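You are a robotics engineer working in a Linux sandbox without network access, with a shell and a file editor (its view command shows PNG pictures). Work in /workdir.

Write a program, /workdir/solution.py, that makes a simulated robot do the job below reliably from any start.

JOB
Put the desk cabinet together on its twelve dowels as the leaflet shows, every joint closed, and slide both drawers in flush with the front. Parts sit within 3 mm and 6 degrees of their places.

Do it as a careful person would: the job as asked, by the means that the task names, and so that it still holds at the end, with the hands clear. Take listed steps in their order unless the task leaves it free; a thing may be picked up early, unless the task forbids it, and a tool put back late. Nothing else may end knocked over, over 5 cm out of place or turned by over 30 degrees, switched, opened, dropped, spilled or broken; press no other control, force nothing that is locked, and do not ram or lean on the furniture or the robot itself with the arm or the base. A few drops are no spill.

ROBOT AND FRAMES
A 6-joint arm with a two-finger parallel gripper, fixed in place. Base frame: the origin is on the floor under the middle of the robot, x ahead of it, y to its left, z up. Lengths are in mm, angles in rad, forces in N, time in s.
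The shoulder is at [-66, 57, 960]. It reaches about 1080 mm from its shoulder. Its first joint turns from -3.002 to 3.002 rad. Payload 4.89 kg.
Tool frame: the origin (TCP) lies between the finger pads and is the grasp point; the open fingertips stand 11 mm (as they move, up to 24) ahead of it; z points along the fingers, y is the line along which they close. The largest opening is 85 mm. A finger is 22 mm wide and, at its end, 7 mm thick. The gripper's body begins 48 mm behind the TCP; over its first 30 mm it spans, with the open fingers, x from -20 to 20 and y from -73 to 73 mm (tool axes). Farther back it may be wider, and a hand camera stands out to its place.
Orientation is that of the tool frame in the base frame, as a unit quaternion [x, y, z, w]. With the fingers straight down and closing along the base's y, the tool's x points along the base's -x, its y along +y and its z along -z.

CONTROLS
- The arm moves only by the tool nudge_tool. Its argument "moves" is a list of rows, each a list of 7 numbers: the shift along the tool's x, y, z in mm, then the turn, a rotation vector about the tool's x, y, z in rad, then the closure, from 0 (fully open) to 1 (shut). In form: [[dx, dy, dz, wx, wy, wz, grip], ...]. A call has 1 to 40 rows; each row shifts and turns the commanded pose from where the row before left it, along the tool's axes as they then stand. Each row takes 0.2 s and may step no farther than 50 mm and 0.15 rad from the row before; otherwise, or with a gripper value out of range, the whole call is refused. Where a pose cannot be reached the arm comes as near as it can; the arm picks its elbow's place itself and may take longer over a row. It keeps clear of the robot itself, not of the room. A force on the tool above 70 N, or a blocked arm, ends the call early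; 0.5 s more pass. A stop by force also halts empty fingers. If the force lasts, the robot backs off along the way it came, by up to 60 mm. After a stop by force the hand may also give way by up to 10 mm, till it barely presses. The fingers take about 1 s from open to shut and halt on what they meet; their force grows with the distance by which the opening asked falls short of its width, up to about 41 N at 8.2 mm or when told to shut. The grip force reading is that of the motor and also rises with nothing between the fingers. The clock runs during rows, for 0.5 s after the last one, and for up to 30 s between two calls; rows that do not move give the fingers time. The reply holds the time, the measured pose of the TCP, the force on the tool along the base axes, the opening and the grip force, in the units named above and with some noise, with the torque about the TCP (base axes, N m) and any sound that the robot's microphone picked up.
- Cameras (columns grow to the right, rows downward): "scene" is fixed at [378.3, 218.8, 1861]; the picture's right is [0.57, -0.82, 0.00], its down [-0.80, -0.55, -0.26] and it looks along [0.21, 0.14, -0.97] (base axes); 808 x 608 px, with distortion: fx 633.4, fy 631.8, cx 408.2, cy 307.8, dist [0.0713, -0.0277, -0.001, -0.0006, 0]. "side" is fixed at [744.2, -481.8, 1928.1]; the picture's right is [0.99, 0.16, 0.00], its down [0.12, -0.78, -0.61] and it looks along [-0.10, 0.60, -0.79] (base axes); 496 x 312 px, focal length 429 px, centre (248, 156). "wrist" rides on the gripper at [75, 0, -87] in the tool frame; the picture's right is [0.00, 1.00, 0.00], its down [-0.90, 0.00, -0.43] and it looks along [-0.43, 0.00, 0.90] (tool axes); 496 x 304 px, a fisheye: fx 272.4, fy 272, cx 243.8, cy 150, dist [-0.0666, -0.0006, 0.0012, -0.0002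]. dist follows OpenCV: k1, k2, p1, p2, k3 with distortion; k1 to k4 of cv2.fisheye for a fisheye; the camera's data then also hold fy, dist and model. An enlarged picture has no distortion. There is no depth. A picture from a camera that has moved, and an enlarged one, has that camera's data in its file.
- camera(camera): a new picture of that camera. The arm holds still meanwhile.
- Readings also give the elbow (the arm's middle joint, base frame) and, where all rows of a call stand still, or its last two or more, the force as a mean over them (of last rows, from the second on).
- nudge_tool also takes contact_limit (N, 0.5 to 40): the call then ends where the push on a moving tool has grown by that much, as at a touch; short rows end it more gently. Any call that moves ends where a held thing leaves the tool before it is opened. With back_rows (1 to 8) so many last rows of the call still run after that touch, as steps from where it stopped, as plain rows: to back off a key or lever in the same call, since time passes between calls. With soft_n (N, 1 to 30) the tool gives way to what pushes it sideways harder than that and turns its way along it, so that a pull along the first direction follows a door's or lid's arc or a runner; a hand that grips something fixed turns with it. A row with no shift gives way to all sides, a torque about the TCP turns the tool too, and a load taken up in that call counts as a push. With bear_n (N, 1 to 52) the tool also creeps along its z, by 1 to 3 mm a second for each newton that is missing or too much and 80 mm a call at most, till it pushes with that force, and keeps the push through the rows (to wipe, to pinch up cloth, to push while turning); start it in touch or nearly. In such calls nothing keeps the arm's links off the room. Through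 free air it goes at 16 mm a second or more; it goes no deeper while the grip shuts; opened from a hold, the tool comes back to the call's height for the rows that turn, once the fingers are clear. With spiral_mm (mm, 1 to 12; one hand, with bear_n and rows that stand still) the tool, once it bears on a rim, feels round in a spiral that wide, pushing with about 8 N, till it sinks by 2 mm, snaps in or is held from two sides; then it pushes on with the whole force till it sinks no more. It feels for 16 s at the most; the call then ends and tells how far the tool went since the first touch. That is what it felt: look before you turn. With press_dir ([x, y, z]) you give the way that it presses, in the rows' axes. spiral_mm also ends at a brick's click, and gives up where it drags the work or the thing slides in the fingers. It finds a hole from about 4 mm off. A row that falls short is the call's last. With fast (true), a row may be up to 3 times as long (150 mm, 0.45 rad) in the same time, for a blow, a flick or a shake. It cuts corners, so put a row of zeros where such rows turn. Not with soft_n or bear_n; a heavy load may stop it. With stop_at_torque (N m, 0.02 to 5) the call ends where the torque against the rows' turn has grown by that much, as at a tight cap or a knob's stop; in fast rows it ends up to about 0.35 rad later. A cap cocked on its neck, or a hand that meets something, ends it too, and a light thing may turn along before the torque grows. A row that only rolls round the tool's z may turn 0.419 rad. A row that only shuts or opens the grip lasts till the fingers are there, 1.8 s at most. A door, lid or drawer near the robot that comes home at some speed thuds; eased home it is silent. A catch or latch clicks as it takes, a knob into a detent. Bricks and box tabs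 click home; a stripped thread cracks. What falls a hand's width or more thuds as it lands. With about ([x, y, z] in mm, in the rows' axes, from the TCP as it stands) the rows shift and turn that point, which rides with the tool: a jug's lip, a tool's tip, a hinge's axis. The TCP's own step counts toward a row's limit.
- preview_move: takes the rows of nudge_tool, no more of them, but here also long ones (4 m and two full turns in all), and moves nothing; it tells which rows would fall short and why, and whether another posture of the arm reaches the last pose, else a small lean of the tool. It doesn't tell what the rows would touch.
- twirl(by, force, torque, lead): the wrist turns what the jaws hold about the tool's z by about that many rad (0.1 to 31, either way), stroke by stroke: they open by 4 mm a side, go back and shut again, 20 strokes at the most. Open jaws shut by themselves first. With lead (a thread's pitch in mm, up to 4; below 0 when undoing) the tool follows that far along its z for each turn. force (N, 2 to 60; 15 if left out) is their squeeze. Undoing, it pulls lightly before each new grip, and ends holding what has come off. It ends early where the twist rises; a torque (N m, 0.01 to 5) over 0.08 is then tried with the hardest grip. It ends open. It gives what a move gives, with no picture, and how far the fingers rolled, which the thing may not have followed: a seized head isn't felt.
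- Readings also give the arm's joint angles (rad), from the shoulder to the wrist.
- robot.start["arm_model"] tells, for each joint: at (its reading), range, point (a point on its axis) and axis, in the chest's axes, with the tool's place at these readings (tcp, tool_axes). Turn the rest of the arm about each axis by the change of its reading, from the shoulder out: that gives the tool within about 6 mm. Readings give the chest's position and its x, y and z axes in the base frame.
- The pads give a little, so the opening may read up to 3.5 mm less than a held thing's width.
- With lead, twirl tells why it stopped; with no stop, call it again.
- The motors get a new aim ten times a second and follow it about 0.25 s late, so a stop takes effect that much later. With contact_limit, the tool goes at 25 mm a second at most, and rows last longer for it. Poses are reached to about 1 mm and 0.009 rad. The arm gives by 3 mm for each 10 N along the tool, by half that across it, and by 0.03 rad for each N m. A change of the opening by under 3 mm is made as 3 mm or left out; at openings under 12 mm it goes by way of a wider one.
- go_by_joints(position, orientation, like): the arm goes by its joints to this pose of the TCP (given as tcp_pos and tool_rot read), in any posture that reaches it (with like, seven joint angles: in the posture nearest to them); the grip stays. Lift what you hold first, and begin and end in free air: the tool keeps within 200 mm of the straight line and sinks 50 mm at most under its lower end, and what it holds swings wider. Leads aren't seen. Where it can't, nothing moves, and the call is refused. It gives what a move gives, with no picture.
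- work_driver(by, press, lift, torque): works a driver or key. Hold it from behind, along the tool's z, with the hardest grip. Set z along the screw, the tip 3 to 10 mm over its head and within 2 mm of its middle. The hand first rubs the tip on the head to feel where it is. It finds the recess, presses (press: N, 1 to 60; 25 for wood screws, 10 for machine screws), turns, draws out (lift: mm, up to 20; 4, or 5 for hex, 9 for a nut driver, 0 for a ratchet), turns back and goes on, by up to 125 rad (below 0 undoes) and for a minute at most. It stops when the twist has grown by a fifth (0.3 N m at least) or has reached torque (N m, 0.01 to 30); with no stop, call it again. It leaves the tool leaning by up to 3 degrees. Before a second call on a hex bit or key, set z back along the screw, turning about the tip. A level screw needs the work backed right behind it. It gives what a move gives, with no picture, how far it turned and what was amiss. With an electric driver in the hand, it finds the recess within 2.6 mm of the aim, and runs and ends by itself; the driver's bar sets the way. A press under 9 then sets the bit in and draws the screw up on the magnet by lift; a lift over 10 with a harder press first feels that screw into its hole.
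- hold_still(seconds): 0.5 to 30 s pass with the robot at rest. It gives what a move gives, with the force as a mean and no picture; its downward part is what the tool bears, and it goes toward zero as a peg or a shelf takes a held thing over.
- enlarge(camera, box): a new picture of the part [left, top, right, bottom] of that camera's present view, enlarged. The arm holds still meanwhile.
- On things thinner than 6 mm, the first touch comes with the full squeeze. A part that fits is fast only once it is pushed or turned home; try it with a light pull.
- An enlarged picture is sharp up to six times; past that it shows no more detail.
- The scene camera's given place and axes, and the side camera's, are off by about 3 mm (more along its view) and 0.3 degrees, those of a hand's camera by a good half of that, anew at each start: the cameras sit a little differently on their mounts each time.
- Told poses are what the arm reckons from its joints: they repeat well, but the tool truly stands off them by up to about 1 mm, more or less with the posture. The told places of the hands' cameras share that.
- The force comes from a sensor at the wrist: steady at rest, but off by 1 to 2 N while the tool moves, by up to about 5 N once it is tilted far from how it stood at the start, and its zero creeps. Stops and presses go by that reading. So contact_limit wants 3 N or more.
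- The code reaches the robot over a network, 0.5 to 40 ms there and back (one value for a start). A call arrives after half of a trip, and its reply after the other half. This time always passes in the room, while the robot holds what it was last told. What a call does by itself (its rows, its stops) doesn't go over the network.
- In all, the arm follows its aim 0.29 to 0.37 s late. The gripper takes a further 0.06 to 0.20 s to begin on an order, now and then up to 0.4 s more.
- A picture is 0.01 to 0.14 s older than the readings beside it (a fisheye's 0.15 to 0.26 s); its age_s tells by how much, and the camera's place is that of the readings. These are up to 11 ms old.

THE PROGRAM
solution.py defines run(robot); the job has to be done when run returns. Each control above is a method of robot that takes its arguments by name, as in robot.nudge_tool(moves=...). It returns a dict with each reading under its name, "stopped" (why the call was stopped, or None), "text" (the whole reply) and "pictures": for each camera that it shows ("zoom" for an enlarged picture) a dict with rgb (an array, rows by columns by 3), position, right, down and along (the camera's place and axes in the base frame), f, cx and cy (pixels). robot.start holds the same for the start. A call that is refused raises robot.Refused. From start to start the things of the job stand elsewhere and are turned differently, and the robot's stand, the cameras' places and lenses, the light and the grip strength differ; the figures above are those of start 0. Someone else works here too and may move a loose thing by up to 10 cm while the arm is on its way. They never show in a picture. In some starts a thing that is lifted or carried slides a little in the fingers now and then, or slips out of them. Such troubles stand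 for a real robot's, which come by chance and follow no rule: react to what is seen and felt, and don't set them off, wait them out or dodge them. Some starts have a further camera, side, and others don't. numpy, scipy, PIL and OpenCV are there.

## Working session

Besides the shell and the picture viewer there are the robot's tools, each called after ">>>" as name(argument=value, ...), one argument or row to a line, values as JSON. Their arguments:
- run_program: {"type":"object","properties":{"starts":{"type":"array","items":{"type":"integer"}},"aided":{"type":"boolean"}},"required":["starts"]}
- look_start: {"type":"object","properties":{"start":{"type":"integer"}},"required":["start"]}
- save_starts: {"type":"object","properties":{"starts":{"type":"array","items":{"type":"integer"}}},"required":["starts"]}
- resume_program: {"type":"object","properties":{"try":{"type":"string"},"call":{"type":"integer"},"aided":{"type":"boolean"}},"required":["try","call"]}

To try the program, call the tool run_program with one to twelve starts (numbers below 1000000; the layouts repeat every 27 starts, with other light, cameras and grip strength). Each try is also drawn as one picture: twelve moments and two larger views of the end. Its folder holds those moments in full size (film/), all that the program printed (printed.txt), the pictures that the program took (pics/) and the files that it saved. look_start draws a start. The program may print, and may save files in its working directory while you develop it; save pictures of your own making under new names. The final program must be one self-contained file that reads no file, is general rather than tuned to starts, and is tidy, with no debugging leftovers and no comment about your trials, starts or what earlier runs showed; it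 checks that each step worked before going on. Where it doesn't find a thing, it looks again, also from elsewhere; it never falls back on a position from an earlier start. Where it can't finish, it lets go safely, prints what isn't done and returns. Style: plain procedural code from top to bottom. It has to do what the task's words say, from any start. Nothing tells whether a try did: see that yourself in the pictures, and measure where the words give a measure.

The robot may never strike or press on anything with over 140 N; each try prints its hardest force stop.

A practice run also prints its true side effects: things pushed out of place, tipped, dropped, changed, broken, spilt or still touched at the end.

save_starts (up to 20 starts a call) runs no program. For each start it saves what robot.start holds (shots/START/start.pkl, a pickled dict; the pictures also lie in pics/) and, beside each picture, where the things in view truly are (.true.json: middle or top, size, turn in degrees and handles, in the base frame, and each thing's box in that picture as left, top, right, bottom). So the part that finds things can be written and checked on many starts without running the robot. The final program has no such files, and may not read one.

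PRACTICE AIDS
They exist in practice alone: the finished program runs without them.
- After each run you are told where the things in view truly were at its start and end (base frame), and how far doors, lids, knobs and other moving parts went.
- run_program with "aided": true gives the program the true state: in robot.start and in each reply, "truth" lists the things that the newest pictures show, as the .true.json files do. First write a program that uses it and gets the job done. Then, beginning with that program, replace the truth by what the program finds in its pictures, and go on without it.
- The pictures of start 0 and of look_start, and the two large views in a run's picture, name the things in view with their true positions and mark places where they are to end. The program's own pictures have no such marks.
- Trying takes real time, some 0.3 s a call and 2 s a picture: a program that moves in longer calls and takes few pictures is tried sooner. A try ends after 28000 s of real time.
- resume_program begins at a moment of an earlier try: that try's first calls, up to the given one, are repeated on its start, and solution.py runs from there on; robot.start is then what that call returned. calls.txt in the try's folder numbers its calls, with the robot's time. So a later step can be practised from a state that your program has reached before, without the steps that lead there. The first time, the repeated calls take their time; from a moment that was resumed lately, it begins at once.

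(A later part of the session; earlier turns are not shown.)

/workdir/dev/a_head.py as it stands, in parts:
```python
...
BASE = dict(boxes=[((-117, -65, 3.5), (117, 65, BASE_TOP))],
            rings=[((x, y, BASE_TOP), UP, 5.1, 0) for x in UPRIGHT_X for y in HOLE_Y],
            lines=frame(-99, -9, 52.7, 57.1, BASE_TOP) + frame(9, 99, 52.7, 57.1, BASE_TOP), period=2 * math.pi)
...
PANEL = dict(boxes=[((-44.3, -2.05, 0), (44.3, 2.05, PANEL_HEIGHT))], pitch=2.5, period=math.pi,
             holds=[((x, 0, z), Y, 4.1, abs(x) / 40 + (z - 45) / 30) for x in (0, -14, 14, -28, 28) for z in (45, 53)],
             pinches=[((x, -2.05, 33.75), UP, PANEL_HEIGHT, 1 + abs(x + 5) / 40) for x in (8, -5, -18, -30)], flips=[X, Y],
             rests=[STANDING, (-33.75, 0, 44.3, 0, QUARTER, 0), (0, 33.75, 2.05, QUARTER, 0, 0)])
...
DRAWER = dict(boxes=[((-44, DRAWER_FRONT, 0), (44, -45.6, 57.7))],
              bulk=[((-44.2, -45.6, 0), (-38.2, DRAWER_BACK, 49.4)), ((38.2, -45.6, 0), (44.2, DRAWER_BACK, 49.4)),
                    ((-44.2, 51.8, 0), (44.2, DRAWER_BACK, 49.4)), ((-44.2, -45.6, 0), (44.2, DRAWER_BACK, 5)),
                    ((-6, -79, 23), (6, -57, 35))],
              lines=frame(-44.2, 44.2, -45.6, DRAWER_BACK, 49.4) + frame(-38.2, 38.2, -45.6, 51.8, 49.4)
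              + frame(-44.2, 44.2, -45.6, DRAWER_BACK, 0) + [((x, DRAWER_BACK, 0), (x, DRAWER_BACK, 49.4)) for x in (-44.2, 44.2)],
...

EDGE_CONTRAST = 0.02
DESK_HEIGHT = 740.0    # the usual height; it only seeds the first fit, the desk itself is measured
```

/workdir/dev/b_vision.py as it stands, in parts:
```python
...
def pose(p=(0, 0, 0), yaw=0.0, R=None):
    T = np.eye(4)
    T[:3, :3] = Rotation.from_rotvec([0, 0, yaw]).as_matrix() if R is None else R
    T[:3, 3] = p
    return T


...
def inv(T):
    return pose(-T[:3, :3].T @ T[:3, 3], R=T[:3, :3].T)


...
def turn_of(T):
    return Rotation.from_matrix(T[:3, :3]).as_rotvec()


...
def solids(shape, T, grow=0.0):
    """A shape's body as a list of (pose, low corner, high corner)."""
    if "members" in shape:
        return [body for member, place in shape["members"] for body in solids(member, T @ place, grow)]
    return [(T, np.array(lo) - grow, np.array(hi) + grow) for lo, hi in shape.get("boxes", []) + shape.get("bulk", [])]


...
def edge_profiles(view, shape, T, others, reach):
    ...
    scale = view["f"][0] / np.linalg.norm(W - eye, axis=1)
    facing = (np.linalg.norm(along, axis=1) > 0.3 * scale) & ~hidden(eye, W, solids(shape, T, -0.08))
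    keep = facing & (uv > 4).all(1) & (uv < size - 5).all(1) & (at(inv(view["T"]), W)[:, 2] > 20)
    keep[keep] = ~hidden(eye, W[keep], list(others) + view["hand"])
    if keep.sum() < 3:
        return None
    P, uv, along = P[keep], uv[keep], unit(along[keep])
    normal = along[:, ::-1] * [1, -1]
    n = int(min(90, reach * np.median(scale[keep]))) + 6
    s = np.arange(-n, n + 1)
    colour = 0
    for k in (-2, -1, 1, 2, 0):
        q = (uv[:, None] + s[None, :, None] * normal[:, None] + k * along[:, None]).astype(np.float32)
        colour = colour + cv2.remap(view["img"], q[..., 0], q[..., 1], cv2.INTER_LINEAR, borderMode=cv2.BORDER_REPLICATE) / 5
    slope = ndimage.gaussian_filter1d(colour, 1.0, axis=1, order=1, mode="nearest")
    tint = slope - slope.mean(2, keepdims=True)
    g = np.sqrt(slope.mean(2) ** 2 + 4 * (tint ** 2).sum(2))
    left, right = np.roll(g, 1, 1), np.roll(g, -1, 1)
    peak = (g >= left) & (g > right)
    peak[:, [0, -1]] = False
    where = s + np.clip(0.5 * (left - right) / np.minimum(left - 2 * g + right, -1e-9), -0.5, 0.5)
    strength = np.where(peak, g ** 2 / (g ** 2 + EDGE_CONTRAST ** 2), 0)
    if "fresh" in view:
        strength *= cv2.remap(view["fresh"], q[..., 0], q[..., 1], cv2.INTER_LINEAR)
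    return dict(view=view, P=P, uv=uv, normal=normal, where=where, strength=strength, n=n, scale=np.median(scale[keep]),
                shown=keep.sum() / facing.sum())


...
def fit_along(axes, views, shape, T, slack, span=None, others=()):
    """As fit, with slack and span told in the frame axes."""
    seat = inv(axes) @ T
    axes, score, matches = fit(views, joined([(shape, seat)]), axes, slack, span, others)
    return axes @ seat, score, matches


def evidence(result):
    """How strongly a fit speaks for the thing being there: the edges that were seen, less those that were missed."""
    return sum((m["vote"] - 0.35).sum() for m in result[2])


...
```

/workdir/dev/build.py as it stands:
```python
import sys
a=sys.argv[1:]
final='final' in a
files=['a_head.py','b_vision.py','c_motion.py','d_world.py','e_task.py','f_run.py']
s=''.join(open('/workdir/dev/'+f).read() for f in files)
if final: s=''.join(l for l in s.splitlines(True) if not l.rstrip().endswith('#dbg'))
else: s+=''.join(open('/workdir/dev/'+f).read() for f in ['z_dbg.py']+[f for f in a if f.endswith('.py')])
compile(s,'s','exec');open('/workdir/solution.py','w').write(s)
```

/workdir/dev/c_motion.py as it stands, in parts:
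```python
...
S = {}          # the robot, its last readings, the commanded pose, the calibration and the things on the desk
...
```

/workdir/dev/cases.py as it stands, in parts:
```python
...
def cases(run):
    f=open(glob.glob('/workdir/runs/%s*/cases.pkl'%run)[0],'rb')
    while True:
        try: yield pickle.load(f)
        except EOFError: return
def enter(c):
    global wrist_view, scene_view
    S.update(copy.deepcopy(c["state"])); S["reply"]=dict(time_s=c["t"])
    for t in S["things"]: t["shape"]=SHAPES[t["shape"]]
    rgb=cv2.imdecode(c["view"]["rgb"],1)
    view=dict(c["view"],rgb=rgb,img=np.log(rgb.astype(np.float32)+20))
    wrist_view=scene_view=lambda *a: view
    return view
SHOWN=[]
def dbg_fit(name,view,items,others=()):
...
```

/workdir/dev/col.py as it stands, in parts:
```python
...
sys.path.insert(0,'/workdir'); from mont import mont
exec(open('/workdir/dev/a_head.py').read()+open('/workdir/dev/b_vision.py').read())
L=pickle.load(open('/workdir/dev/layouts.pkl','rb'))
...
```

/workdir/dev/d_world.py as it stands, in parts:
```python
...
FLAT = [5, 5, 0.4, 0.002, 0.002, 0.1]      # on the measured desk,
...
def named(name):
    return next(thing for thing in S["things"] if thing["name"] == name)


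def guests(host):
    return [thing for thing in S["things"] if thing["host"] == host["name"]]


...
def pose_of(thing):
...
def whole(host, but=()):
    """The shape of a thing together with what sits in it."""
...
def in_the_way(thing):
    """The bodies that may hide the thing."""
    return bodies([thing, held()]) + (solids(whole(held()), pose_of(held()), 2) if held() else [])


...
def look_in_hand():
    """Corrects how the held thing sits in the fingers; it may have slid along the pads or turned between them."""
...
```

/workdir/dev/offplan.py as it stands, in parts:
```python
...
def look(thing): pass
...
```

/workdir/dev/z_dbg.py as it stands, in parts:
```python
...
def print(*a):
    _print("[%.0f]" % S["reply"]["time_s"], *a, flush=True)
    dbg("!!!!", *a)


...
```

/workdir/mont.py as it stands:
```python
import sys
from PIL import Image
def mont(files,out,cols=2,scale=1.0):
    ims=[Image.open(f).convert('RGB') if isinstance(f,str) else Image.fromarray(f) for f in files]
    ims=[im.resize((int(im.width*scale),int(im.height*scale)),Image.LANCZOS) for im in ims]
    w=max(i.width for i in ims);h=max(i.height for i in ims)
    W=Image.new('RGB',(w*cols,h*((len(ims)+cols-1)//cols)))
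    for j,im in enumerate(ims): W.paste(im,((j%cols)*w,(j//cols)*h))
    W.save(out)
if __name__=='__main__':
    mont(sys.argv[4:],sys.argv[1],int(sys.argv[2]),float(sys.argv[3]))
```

```bash
cd /workdir; awk '/=== step 22 /,/=== step 23 /' runs/022_start2/log.txt | grep -v "  check \|seat upr" | cut -c1-250 | uniq | head -120
```

```text
[923] === step 22 drawer (54.0,) real 1243 cpu 21
[925]   look base [-0.2  0.2  0. ] -2 0.89
[925]   base alone [-0.1 -0.1 -0.1] 1 0.96
[925]   seat top [ 0.2 -0.1  0.2] [ 0.3 -0.  -0. ] 0.92
[932] move teal drawer from [1113.7  144.   740. ] to [920.  40. 740.] [0. 0. 1.] None
[932] pick teal drawer lean 40 room 8.0 [ 41.2 -13.4  57.3]  
[940]   look teal drawer [-1.1  1.2  0.2] 2 0.9
[940]   look teal drawer [-1.1  1.2  0.2] 3 0.9
[944]   gripped 6.0 [ 0.4 -1.1  0.6]
[951]   in hand teal drawer [ 0.3 -0.1  0.2] [-0.2 -3.   1.4] 0.75
[951]   in hand teal drawer [ 0.3 -0.1  0.1] [ 0.4 -3.4  1.6] 0.76
[956] pick teal drawer lean 0 room 3.6 [  0.  -51.5  68. ]  
[964]   look teal drawer [ 0.1 -0.5 -0.2] -1 0.97
[968]   gripped 12.1 [-0.6 -0.3  1.6]
[975]   in hand teal drawer [ 0.2 -0.3  0.2] [-0.8  2.6  1.1] 0.97
[975]   look base [-0.4  0.1 -0.1] 0 0.8
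[975]   look base [-2.9 -0.7 -0.3] 3 0.88
[978]   drawer depth 0.2 [-1.  -0.5  0.1]
[979]   in hand teal drawer [ 0.  0. -0.] [ 0.2  0.6 -0.6] 0.97
[979]   look base [-0.4 -0.2 -0.1] 0 0.84
[979]   look base [-2.4 -1.  -0.1] 0 0.85
[982]   drawer depth 0.5 [-0.1 -0.5  0.2]
[984]   in hand teal drawer [-0.  0. -0.] [ 0.3  0.2 -0.5] 0.97
[984]   look base [-0.  -0.2  0.1] 0 0.83
[987]   drawer depth 1.0 [-0.4 -1.  -0.4]
[988]   in hand teal drawer [ 0. -0.  0.] [ 0.6 -0.2 -0. ] 0.97
[988]   look base [ 0.2 -0.1  0.1] 1 0.82
[988]   look base [-1.7 -0.9  0.1] 0 0.83
[991]   drawer depth 1.0 [-0.3 -0.7  0.3]
[993]   in hand teal drawer [-0.  0.  0.] [ 0.1  0.2 -0.3] 0.97
[993]   look base [-0.1 -0.   0.2] 0 0.82
[993]   look base [2.7 1.1 0.2] 1 0.82
[996]   drawer depth 0.9 [-0.5  0.3  0.1]
[998]   in hand teal drawer [ 0.  0. -0.] [0.3 0.  0.3] 0.96
[998]   look base [-0.1  0.   0.2] 1 0.81
[998]   look base [3.1 1.2 0.5] 2 0.82
[1000]   drawer depth 1.2 [-0.4 -0.8  0.6]
[1002] !!!! drawer: the teal drawer did not go into its bay
[1006]   in hand teal drawer [ 0. -0. -0.] [ 0.5 -0.8  0.9] 0.96
[1021]   in hand teal drawer [-0.  0.  0.] [ 0.9  0.9 -0.2] 0.96
[1021]   look base [-0.   0.1  0.2] 0 0.8
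[1021]   look base [-0.   0.2  0.2] 0 0.81
[1024]   drawer depth 0.8 [ 0.  -0.4  0.1]
[1026]   in hand teal drawer [ 0. -0.  0.] [-0.1  0.  -0.5] 0.96
[1026]   look base [-0.   0.1  0.2] 0 0.81
[1026]   look base [-0.   0.1  0.2] 0 0.82
[1028]   drawer depth 0.8 [-0.9  0.   0.2]
[1030]   in hand teal drawer [-0.  0.  0.] [ 0.1 -0.  -0.1] 0.96
[1030]   look base [ 0.  -0.3  0.2] 1 0.82
[1030]   look base [3.2 0.9 0.4] 2 0.84
[1033]   drawer depth 0.9 [-0.2 -0.9 -0.1]
[1034]   in hand teal drawer [ 0.  0. -0.] [ 0.1 -0.1  0.1] 0.96
[1034]   look base [-0.1 -0.2  0.1] 0 0.83
[1034]   look base [3.1 1.1 0.3] 1 0.84
[1038]   drawer depth 1.0 [-0.9 -0.8  0.1]
[1039]   in hand teal drawer [ 0.  0. -0.] [0.2 0.  0.1] 0.96
[1039]   look base [0.  0.  0.2] 0 0.81
[1039]   look base [3.2 1.3 0.3] 1 0.82
[1042]   drawer depth 1.1 [-0.5 -0.5 -0.3]
[1044]   in hand teal drawer [0. 0. 0.] [ 0.4  0.1 -0.1] 0.96
[1044]   look base [-0.2  0.4  0.2] 0 0.83
[1047]   drawer depth 0.8 [-0.6 -0.3  0.1]
[1048] !!!! drawer: the teal drawer did not go into its bay
[1052]   in hand teal drawer [ 0. -0. -0.] [ 0.1 -0.4  0.5] 0.96
[1060] move teal drawer from [ 471.  -305.7  939.8] to [860.  20. 740.] [0. 0. 1.] None
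[1066]   in hand teal drawer [-0.6  0.   0.1] [19.5 45.7  4.5] 0.51
[1066]   in hand teal drawer [-0.  -0.   7.1] [7.6 2.2 0.4] 0.95
[1080]   look base [ 1.8  1.1 -1. ] -17 0.72
[1080]   look base [ 3.9  1.  -0. ] -7 0.89
[1080]   base alone [ 0.   0.  -0.1] 1 0.95
[1080]   seat top [-0.2  0.8 -0.2] [-2.6  2.  -0.3] 0.89
[1080] pick teal drawer lean 0 room 4.4 [  0.  -51.5  68. ]  
[1087]   look teal drawer [ 0.8 -0.3  0. ] -3 0.97
[1092]   gripped 12.1 [-0.5 -0.4  1.7]
[1098]   in hand teal drawer [ 0.6 -0.3  0.1] [-2.   3.3  0.2] 0.96
[1098]   look base [-0.2  0.3 -0.3] 3 0.9
[1106]   drawer depth 78.0 [-0.7  0.3  0.2]
[1116]   look base [ 0.3 -0.1 -0.2] -3 0.89
[1116]   base alone [ 0.1  0.  -0.1] 5 0.88
[1116]   seat top [-0.2 -0.2 -0. ] [ 2.6 -2.2 -5.5] 0.9
[1116]   seat teal drawer [-0.4  0.6 -0.6] [ 6.2  0.3 -4.1] 0.91
[1116]   proud 36.75
[1125]   look base [ 0.2 -0.1 -0. ] -2 0.87
[1125]   base alone [-0.2 -0.1 -0.1] -4 0.87
[1125]   seat top [0.  0.4 0. ] [ 1.9 -0.8  4.9] 0.9
[1125]   seat teal drawer [ 0.1 -0.4 -0.5] [ 5.6 -0.6  5.2] 0.95
[1125]   proud 3.94
[1133]   look base [-0.1 -0.3 -0.1] 0 0.88
[1133]   base alone [-0.  -0.  -0.1] 1 0.87
[1133]   seat top [ 0.   0.1 -0. ] [ 2.  -0.3 -0.8] 0.89
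[1133]   seat teal drawer [ 0.1 -1.1 -0.3] [ 0.9 -0.2  2.8] 0.96
[1133]   proud 2.03
[1141]   look base [ 0. -0.  0.] 0 0.88
[1141]   base alone [-0.1  0.1 -0.1] 0 0.89
[1141]   seat top [0.  0.1 0. ] [ 1.1 -0.1  0.2] 0.89
[1141]   seat teal drawer [ 0.  -0.9 -0.2] [-0.1 -0.1  0.7] 0.96
[1141]   proud 1.91
[1149]   look base [0.1 0.4 0.2] 0 0.89
[1149]   base alone [-0.1  0.2 -0. ] 1 0.89
[1149]   seat top [ 0.  -0.1  0.2] [ 0.5  0.3 -0. ] 0.89
[1149]   seat teal drawer [ 0.1 -1.1 -0. ] [ 0.   0.2 -2.1] 0.97
[1149]   proud 1.27
[1149] === step 23 put the rack back () real 1555 cpu 27
```

```bash
cd /workdir; ls runs/022_start2/f09[67]*.jpg runs/022_start2/f098*.jpg runs/022_start2/f1098*.jpg; python3 mont.py pics/a.png 2 1 runs/022_start2/f0975*.jpg runs/022_start2/f1098*.jpg
```

```text
runs/022_start2/f0964_071_teal_drawer.jpg
runs/022_start2/f0974_072_held_teal_drawer.jpg
runs/022_start2/f0974_073_base.jpg
runs/022_start2/f0979_074_held_teal_drawer.jpg
runs/022_start2/f0979_075_base.jpg
runs/022_start2/f0983_076_held_teal_drawer.jpg
runs/022_start2/f0983_077_base.jpg
runs/022_start2/f0988_078_held_teal_drawer.jpg
runs/022_start2/f0988_079_base.jpgls: cannot access 'runs/022_start2/f1098*.jpg': No such file or directory
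Traceback (most recent call last):
  File "/workdir/mont.py", line 11, in <module>
    mont(sys.argv[4:],sys.argv[1],int(sys.argv[2]),float(sys.argv[3]))
    ~~~~^^^^^^^^^^^^^^^^^^^^^^^^^^^^^^^^^^^^^^^^^^^^^^^^^^^^^^^^^^^^^^
  File "/workdir/mont.py", line 4, in mont
    ims=[Image.open(f).convert('RGB') if isinstance(f,str) else Image.fromarray(f) for f in files]
         ~~~~~~~~~~^^^
FileNotFoundError: [Errno 2] No such file or directory: 'runs/022_start2/f0975*.jpg'
```

View /workdir/pics/a.png

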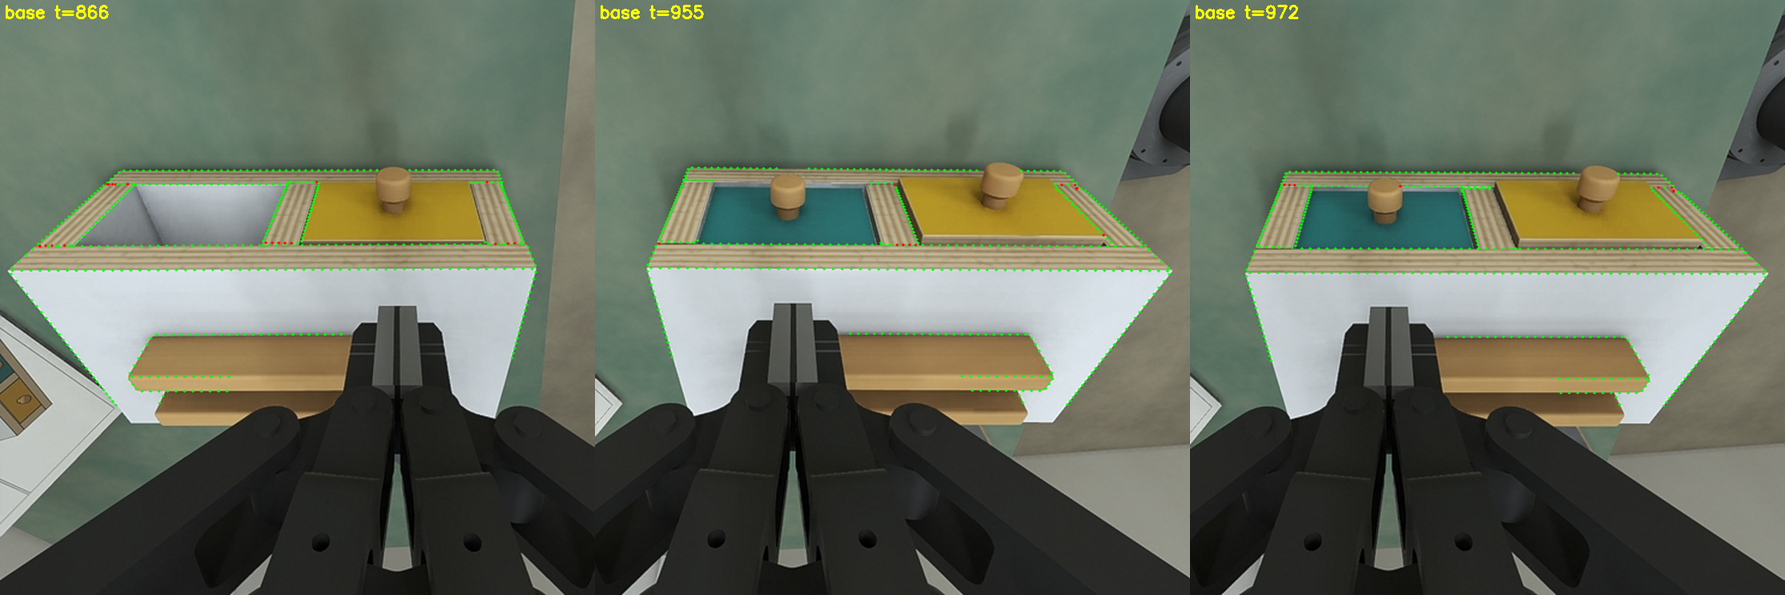

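```bash
cd /workdir; python3 mont.py pics/a.png 2 1 runs/022_start2/f0974*.jpg runs/022_start2/f0983*base.jpg runs/022_start2/f1097*base.jpg
```

```text
(no output)
```

View /workdir/pics/a.png

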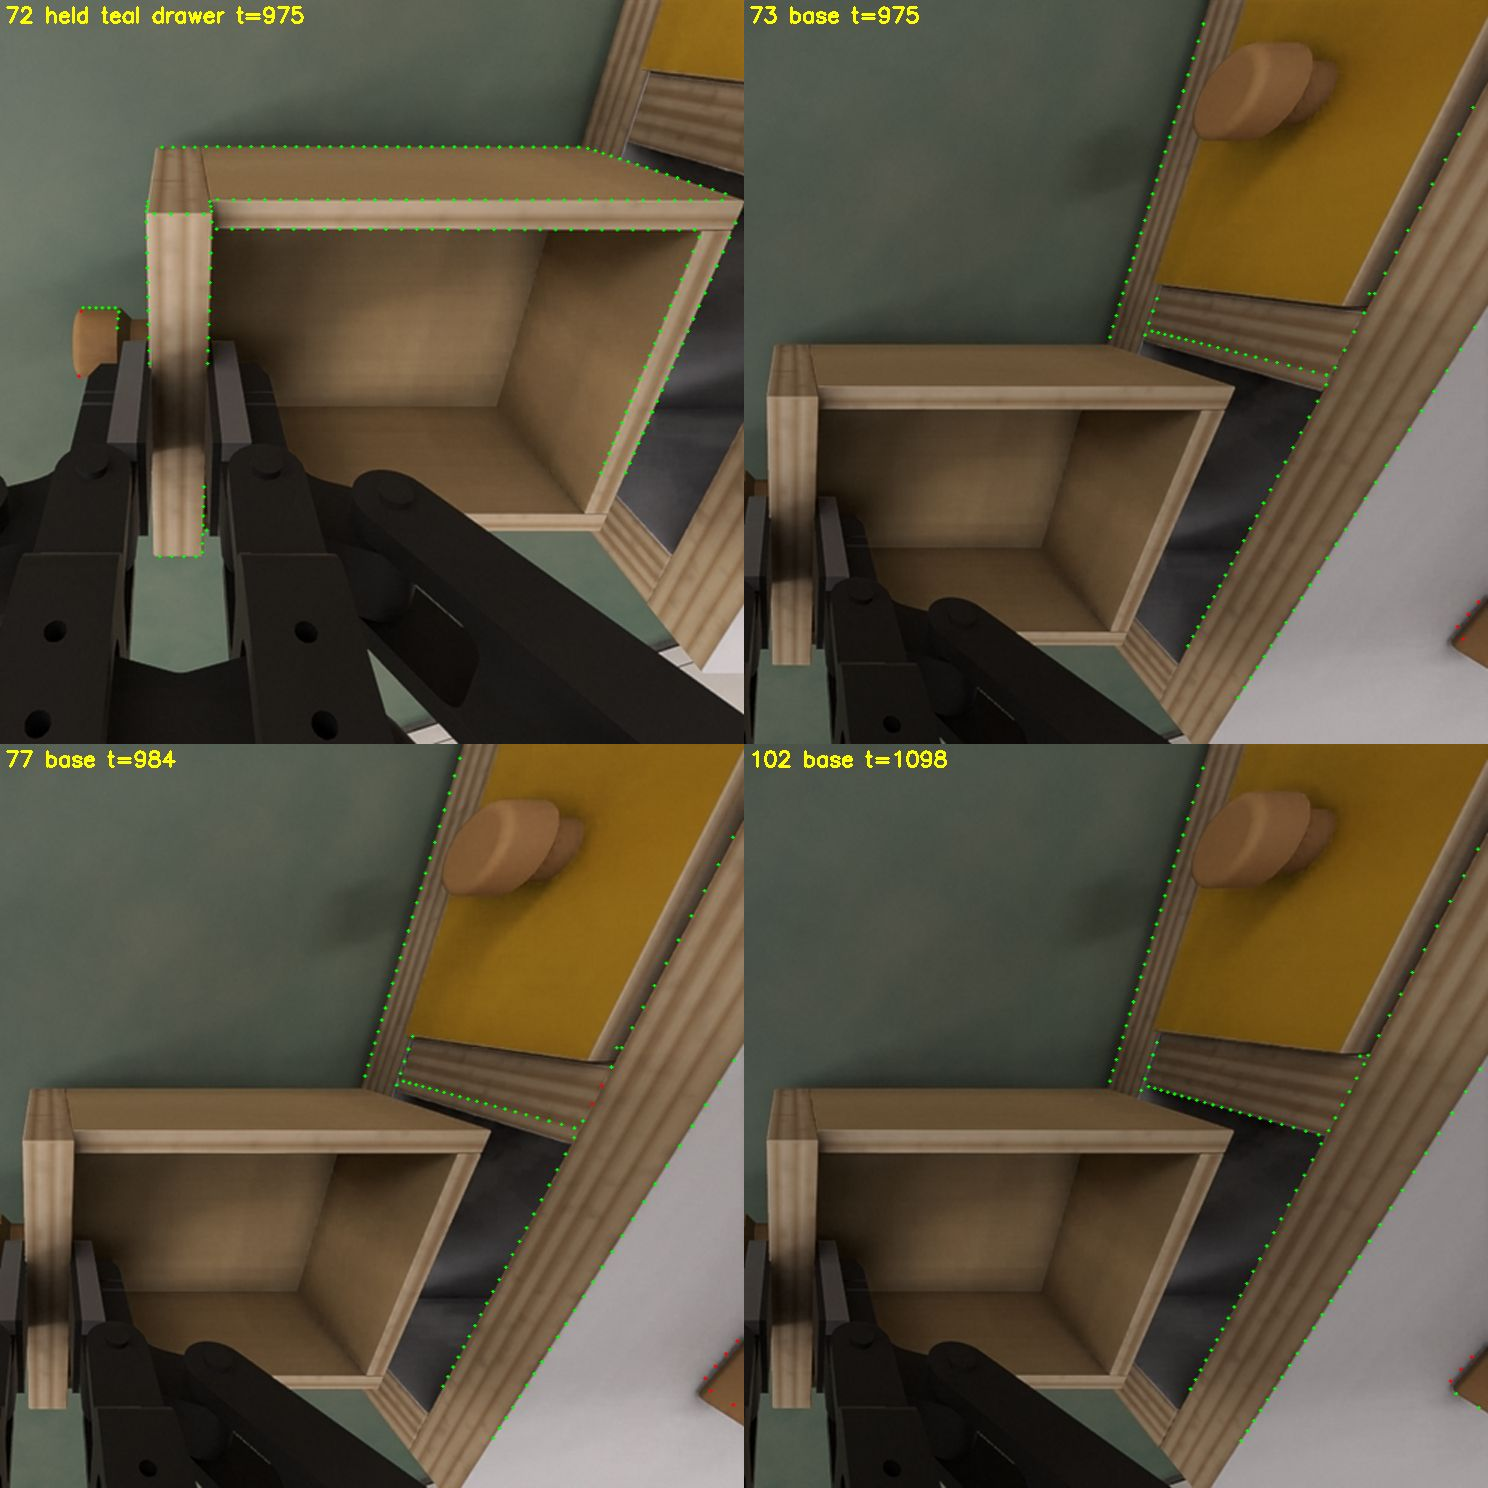

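```bash
cd /workdir; cat > dev/t6.py <<'EOF'
exec(open('/workdir/dev/cases.py').read())
for c in cases('022_start2'):
    if c['caller']=='look' and c['name']=='base' and (974<c['t']<976 or 1097<c['t']<1099):
        view=enter(c); thing=named('base')
        shifty = [guest for guest in guests(thing) if thing["shape"] is BASE and (guest["shape"] is PANEL or guest["shape"] is DRAWER)]
        shape = whole(thing, shifty)
        others = in_the_way(thing) + [body for guest in shifty for body in solids(guest["shape"], pose_of(guest), 1)]
        for span in (None,(4,4,0,0,0,0.03)):
            r=fit_along(pose(np.r_[thing["T"][:2, 3], S["desk"]]), [view], shape, thing["T"], FLAT, span, others)
            print(c['t'],(inv(thing['T'])@r[0])[:3,3],r[1],len(r[2][0]['vote']),evidence(r))
            dbg_fit('x',view,[(shape,r[0])],others)
mont(SHOWN,'/workdir/pics/a.png',2,1)
EOF
python3 dev/t6.py
```

```text
[975] 974.9 [-0.4  0.2 -0.1] 0.8044525777035839 116 52.71649901361574
[975] !!!! 974.9 [-0.4  0.2 -0.1] 0.8044525777035839 116 52.71649901361574
[975] 974.9 [-3.   0.5 -0.3] 0.8805006927661992 114 60.47707897534673
[975] !!!! 974.9 [-3.   0.5 -0.3] 0.8805006927661992 114 60.47707897534673
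[1098] 1097.6 [-0.1  0.3 -0.3] 0.8956994304119922 118 64.39253278861506
[1098] !!!! 1097.6 [-0.1  0.3 -0.3] 0.8956994304119922 118 64.39253278861506
[1098] 1097.6 [-0.1  0.3 -0.3] 0.8956994304119922 118 64.39253278861506
[1098] !!!! 1097.6 [-0.1  0.3 -0.3] 0.8956994304119922 118 64.39253278861506
```

View /workdir/pics/a.png

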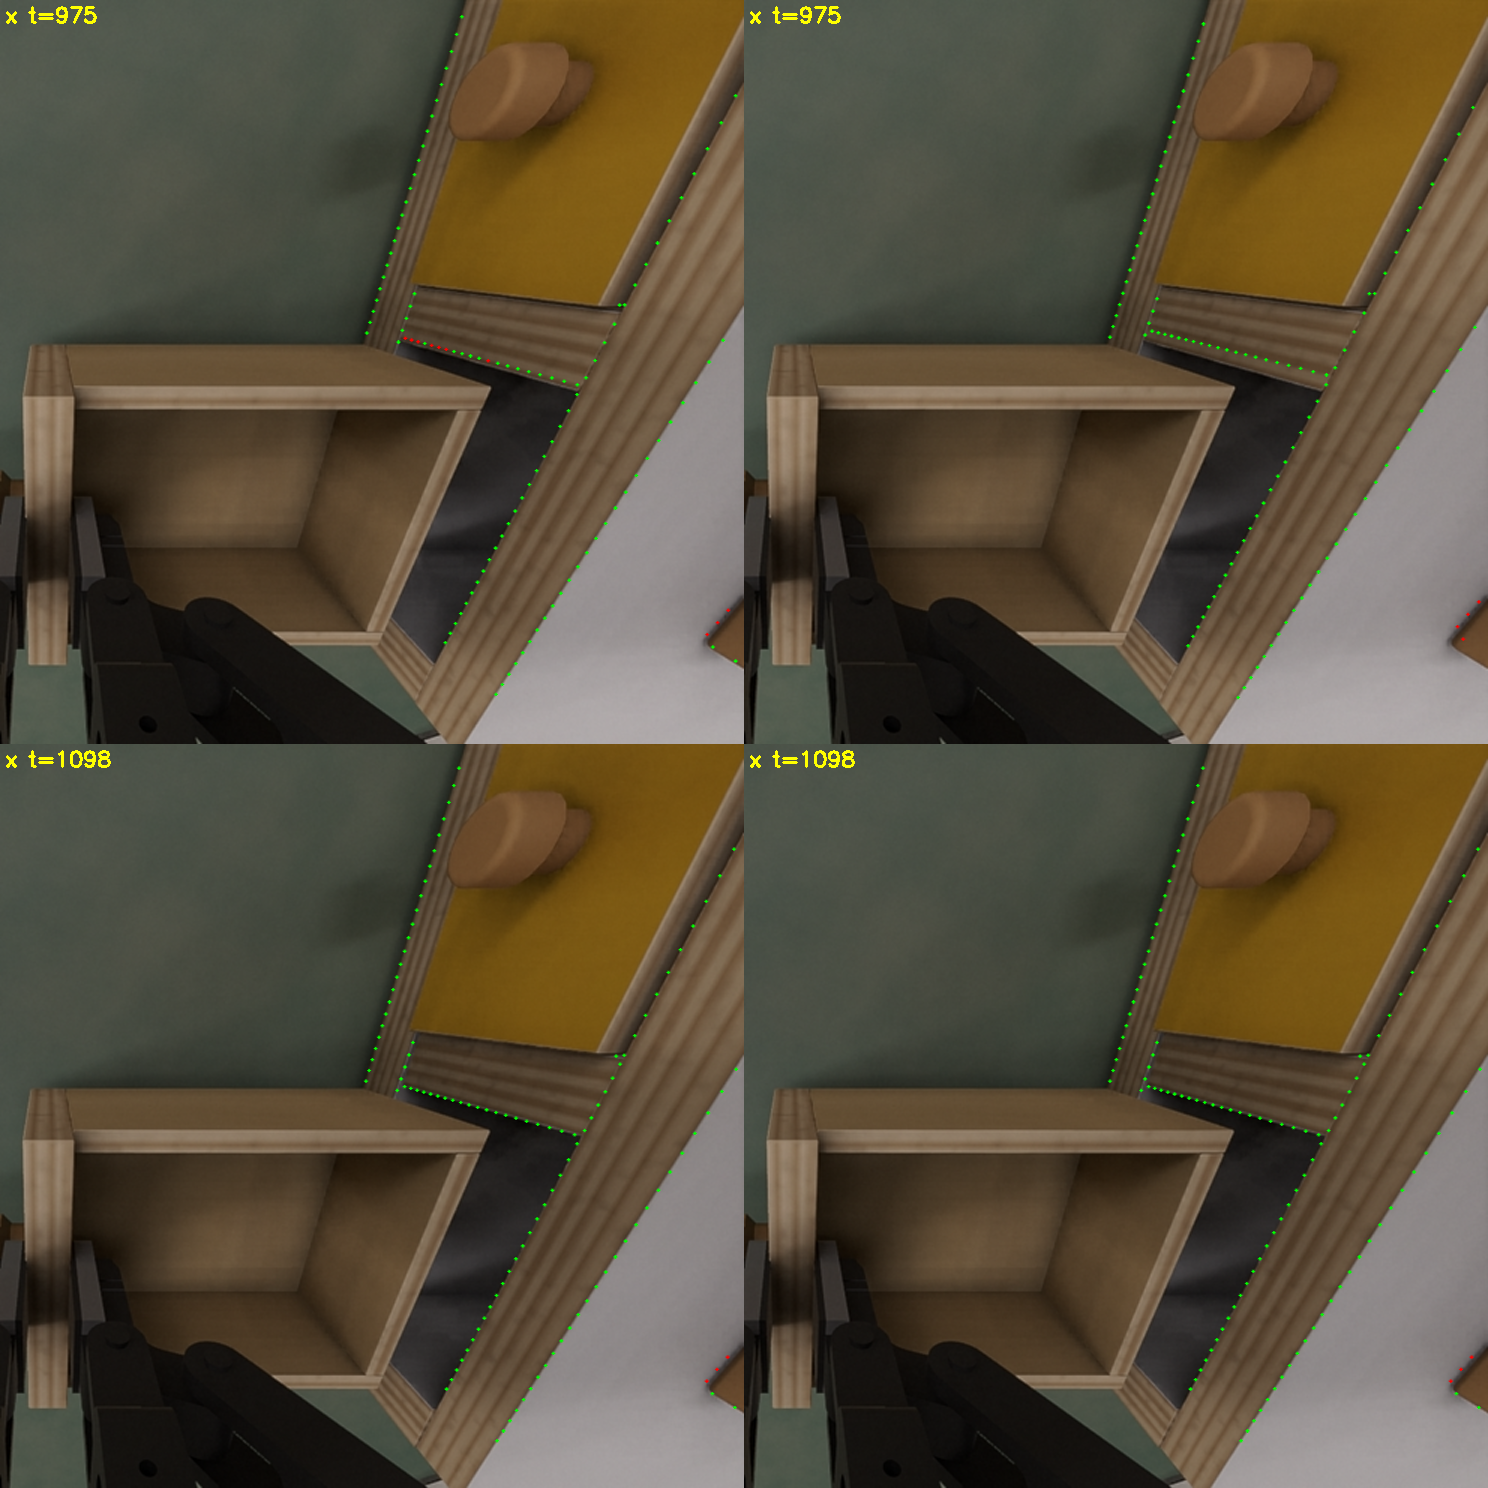

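```bash
cd /workdir; python3 - <<'EOF'
import re
p='dev/b_vision.py';s=open(p).read()
s=s.replace("""    strength = np.where(peak, g ** 2 / (g ** 2 + EDGE_CONTRAST ** 2), 0)
""","""    rival = ndimage.maximum_filter1d(g, 2 * int(RIVAL_MM * np.median(scale[keep])) + 1, axis=1)    # wood grain is faint next to a true edge
    strength = np.where(peak, g ** 2 / (g ** 2 + EDGE_CONTRAST ** 2), 0) * (1 - RIVAL_K + RIVAL_K * g / np.maximum(rival, 1e-6))
""")
s=s.replace("n = int(min(90, reach * np.median(scale[keep]))) + 6","n = int(min(90, (reach + 2) * np.median(scale[keep]))) + 6")
open(p,'w').write(s)
p='dev/a_head.py';s=open(p).read()
s=s.replace("EDGE_CONTRAST = 0.02\n","EDGE_CONTRAST = 0.02\nRIVAL_MM, RIVAL_K = 4.0, 0.5\n")
open(p,'w').write(s)
EOF
python3 dev/build.py
cat > dev/evalfit.py <<'EOF'
"""Re-runs look / look_in_hand on recorded cases with different settings."""
exec(open('/workdir/dev/cases.py').read())
import builtins
print=builtins.print
LOG=[]
def dbg(*a): LOG.append(a)
def dbg_fit(*a): pass
settings=eval(sys.argv[1])
rows=[]
for run_ in sys.argv[2:]:
  for c in cases(run_):
    if c['caller'] not in('look','look_in_hand'): continue
    row=[]
    for st in settings:
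        globals().update(st)
        enter(c); LOG.clear(); thing=named(c['name'])
        before=pose_of(thing).copy()
        try:
            look(thing) if c['caller']=='look' else look_in_hand()
            after=pose_of(thing)
            row.append((max(l[-1] for l in LOG),(inv(before)@after)[:3,3],1000*turn_of(inv(before)@after)))
        except Trouble: row.append((max(l[-1] for l in LOG),np.full(3,np.nan),np.zeros(3)))
    rows.append((run_,c['t'],c['caller'],c['name'],row))
pickle.dump(rows,open('/tmp/evalfit.pkl','wb'))
groups={}
for r in rows: groups.setdefault((r[2],r[3].rstrip(' 0123456789').split()[-1]),[]).append(r)
for k,g in sorted(groups.items()):
    print(k,len(g),' | '.join('score min %.2f med %.2f shift %.2f'%(min(x[4][i][0] for x in g),np.median([x[4][i][0] for x in g]),np.nanmean([np.linalg.norm(x[4][i][1]) for x in g])) for i in range(len(settings))))
for r in rows:
    if any(not np.linalg.norm(x[1]-r[4][0][1])<0.5 for x in r[4]):
        print(r[0],round(r[1]),r[2],r[3],' | '.join('%.2f %s %s'%(x[0],x[1],np.round(x[2])) for x in r[4]))
EOF
time python3 dev/evalfit.py "[dict(RIVAL_K=0),dict(RIVAL_K=0.5),dict(RIVAL_K=0.8)]" 021_start1 022_start2 022_start3 022_start5 022_start6 | cut -c1-230
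```

```text
('look', 'base') 214 score min 0.62 med 0.86 shift 0.57 | score min 0.59 med 0.85 shift 0.60 | score min 0.57 med 0.84 shift 0.61
('look', 'block') 60 score min 0.76 med 0.83 shift 0.34 | score min 0.74 med 0.81 shift 0.34 | score min 0.73 med 0.80 shift 0.34
('look', 'dowel') 3 score min 0.85 med 0.88 shift 1.41 | score min 0.81 med 0.84 shift 1.41 | score min 0.79 med 0.81 shift 1.41
('look', 'drawer') 23 score min 0.25 med 0.94 shift 0.91 | score min 0.24 med 0.92 shift 0.91 | score min 0.23 med 0.92 shift 0.91
('look', 'panel') 1 score min 0.95 med 0.95 shift 0.68 | score min 0.92 med 0.92 shift 0.69 | score min 0.91 med 0.91 shift 0.68
('look', 'rack') 16 score min 0.69 med 0.94 shift 0.96 | score min 0.67 med 0.93 shift 0.96 | score min 0.71 med 0.93 shift 0.95
('look', 'top') 5 score min 0.77 med 0.83 shift 1.84 | score min 0.76 med 0.83 shift 1.84 | score min 0.76 med 0.83 shift 1.84
('look', 'upright') 15 score min 0.86 med 0.97 shift 1.38 | score min 0.87 med 0.95 shift 1.38 | score min 0.86 med 0.96 shift 1.39
('look_in_hand', 'dowel') 75 score min 0.79 med 0.93 shift 0.50 | score min 0.76 med 0.93 shift 0.59 | score min 0.74 med 0.93 shift 0.59
('look_in_hand', 'drawer') 31 score min 0.75 med 0.96 shift 0.74 | score min 0.71 med 0.96 shift 0.74 | score min 0.69 med 0.96 shift 0.74
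('look_in_hand', 'panel') 13 score min 0.88 med 0.91 shift 1.44 | score min 0.76 med 0.89 shift 1.44 | score min 0.67 med 0.89 shift 1.44
('look_in_hand', 'rack') 2 score min 0.89 med 0.90 shift 0.36 | score min 0.88 med 0.88 shift 0.36 | score min 0.87 med 0.88 shift 0.36
('look_in_hand', 'top') 6 score min 0.81 med 0.83 shift 0.65 | score min 0.79 med 0.81 shift 0.65 | score min 0.78 med 0.80 shift 0.64
('look_in_hand', 'upright') 15 score min 0.90 med 0.94 shift 1.71 | score min 0.67 med 0.89 shift 1.15 | score min 0.63 med 0.87 shift 1.15
021_start1 745 look_in_hand dowel 8 0.82 [ 0.1 -0.1 -0. ] [-4. -0.  0.] | 0.82 [ 0.1 -6.1 -2.2] [-211.   -0.    0.] | 0.82 [ 0.1 -6.1 -2.2] [-211.   -0.    0.]
021_start1 1078 look teal drawer 0.25 [nan nan nan] [0. 0. 0.] | 0.24 [nan nan nan] [0. 0. 0.] | 0.23 [nan nan nan] [0. 0. 0.]
022_start2 414 look_in_hand upright 3 0.90 [ -2.8  -0.5 -19.3] [-6.  0. -0.] | 0.67 [-5.7 -0.3 -9.6] [ -5. 152.   1.] | 0.63 [-5.7 -0.3 -9.6] [ -5. 152.   1.]
022_start2 975 look base 0.88 [-3.   0.5  0. ] [0. 0. 3.] | 0.89 [0.8 0.5 0. ] [0. 0. 3.] | 0.89 [0.8 0.5 0. ] [0. 0. 3.]
022_start2 988 look base 0.83 [ 0.2 -0.2  0. ] [0. 0. 1.] | 0.83 [ 0.2 -0.2  0. ] [0. 0. 0.] | 0.82 [-1.9 -0.2  0. ] [0. 0. 0.]
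022_start2 1030 look base 0.84 [-0.1 -0.3  0. ] [0. 0. 1.] | 0.82 [ 3.3 -0.4  0. ] [0. 0. 0.] | 0.82 [ 3.3 -0.4  0. ] [0. 0. 0.]
022_start2 1034 look base 0.84 [-0.2 -0.1  0. ] [ 0.  0. -0.] | 0.83 [ 3.3 -0.2  0. ] [ 0.  0. -1.] | 0.83 [ 3.3 -0.2  0. ] [ 0.  0. -1.]
022_start2 1039 look base 0.82 [0. 0. 0.] [0. 0. 0.] | 0.82 [3.5 0.  0. ] [0. 0. 0.] | 0.82 [ 3.5 -0.   0. ] [ 0.  0. -1.]
022_start3 770 look_in_hand dowel 2 0.86 [ 0.1 -0.1  0.3] [-1.  0. -0.] | 0.76 [ 0.1 -0.1  0.3] [-1.  0. -0.] | 0.86 [-0.2  0.8  0.6] [26.  0.  0.]
022_start3 1042 look base 0.87 [ 0.5 -0.4  0. ] [ 0.  0. -3.] | 0.86 [ 0.2 -0.9  0. ] [0. 0. 1.] | 0.85 [ 0.2 -0.9  0. ] [0. 0. 1.]
022_start5 414 look base 0.82 [0.8 0.5 0. ] [ 0.  0. -0.] | 0.81 [-0.1  0.3  0. ] [ 0.  0. -2.] | 0.78 [-0.1  0.3  0. ] [ 0.  0. -2.]
022_start5 1555 look base 0.62 [ 0.1 -0.6  0. ] [ 0.  0. -1.] | 0.59 [ 0.  -0.6  0. ] [ 0.  0. -1.] | 0.57 [nan nan nan] [0. 0. 0.]
real	2m12.833s
user	2m11.311s
sys	0m1.219s
```

```bash
cd /workdir; grep -B6 -A22 "^\[414\]" runs/022_start2/log.txt | cut -c1-200 | uniq | head -50; python3 mont.py pics/a.png 3 0.8 runs/022_start2/f0414*.jpg runs/021_start1/f074[45]*held*.jpg runs/022_start5/f155[45]*.jpg  runs/022_start5/f152[0-4]*.jpg
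```

```text
[394]   pressed 0.2
[395] === step 10 outer upright (108.0,) real 377 cpu 13
[395] pick upright 3 lean 40 room 8.0 [-37.4   0.   53.3]  
[403]   look upright 3 [-0.6  2.3 -0.3] 32 0.59
[403]   look upright 3 [-0.4  2.  -0.3] 8 0.86
[407]   gripped 18.0 [-0.5 -0.2 -0.3]
[414]   in hand upright 3 [ 0.1 -0.  -0. ] [ 1.7  4.  -0. ] 0.37
[414]   in hand upright 3 [-2.  -0.   4.1] [  1.6 106.6  -0.3] 0.35
[414]   in hand upright 3 [ 2.7 -0.2 19.3] [6.4 0.3 0. ] 0.9
[414]   look base [-0.3 -0.1  0.1] -2 0.84
[418]   lowered 18.5 [-0.1 -0.3]
[420]        press 18.46 [-1.4  0.4  6.6]
[426]      mv {'bear_n': 10, 'spiral_mm': 3, 'press_dir': [0.643538808332146, -0.006410093505583239, 0.7653866427314311]} p [815.  291.9 845.1] F [-2.1  0.   0.2] M [-0.01, -0.19, -0.15] w 18.0 the to
[427]   lowered 11.0 [ 0.  -0.1]
[429]        press 10.46 [-1.3  0.1  9.4]
[430]        press 5.06 [ 1.5 -0.2  5.7]
[432]        press 0.46 [-1.3  0.8  8.4]
[434]        press -1.74 [-3.   4.8 13.8]
[445]   touch 0.1
[447]        press 0.2 [-1.9  0.5 19.5]
[448]        press 0.1 [-1.3  1.1 27.9]
[449]   pressed -0.0
[450] === step 11 make room for the drawers (True,) real 473 cpu 14
[450] === step 12 back panel (-54.0,) real 473 cpu 14
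[450] pick back panel 2 lean 0 room 7.9 [ 0.   0.  68.9]  
[461]   look rack [0.2 0.6 0.2] -1 0.96
[461]   seat back panel 2 [-0.   0.   0.1] [-0.7 -0.5 -0.8] 0.98
[466]   gripped 4.1 [-0.8  0.6  1. ]
[472]   in hand back panel 2 [ 0.1 -0.2  0.3] [-0.6  1.3 -0.2] 0.96
[472]   look base [ 0.4 -0.5 -0.7] -2 0.88
[472]   seat upright 2 [-0.1 -0.2  0. ] [ 5.9 -0.8  0.4] 0.88Traceback (most recent call last):
  File "/workdir/mont.py", line 11, in <module>
    mont(sys.argv[4:],sys.argv[1],int(sys.argv[2]),float(sys.argv[3]))
    ~~~~^^^^^^^^^^^^^^^^^^^^^^^^^^^^^^^^^^^^^^^^^^^^^^^^^^^^^^^^^^^^^^
  File "/workdir/mont.py", line 4, in mont
    ims=[Image.open(f).convert('RGB') if isinstance(f,str) else Image.fromarray(f) for f in files]
         ~~~~~~~~~~^^^
    fp = builtins.open(filename, "rb")
FileNotFoundError: [Errno 2] No such file or directory: 'runs/022_start2/f0414*.jpg'
```

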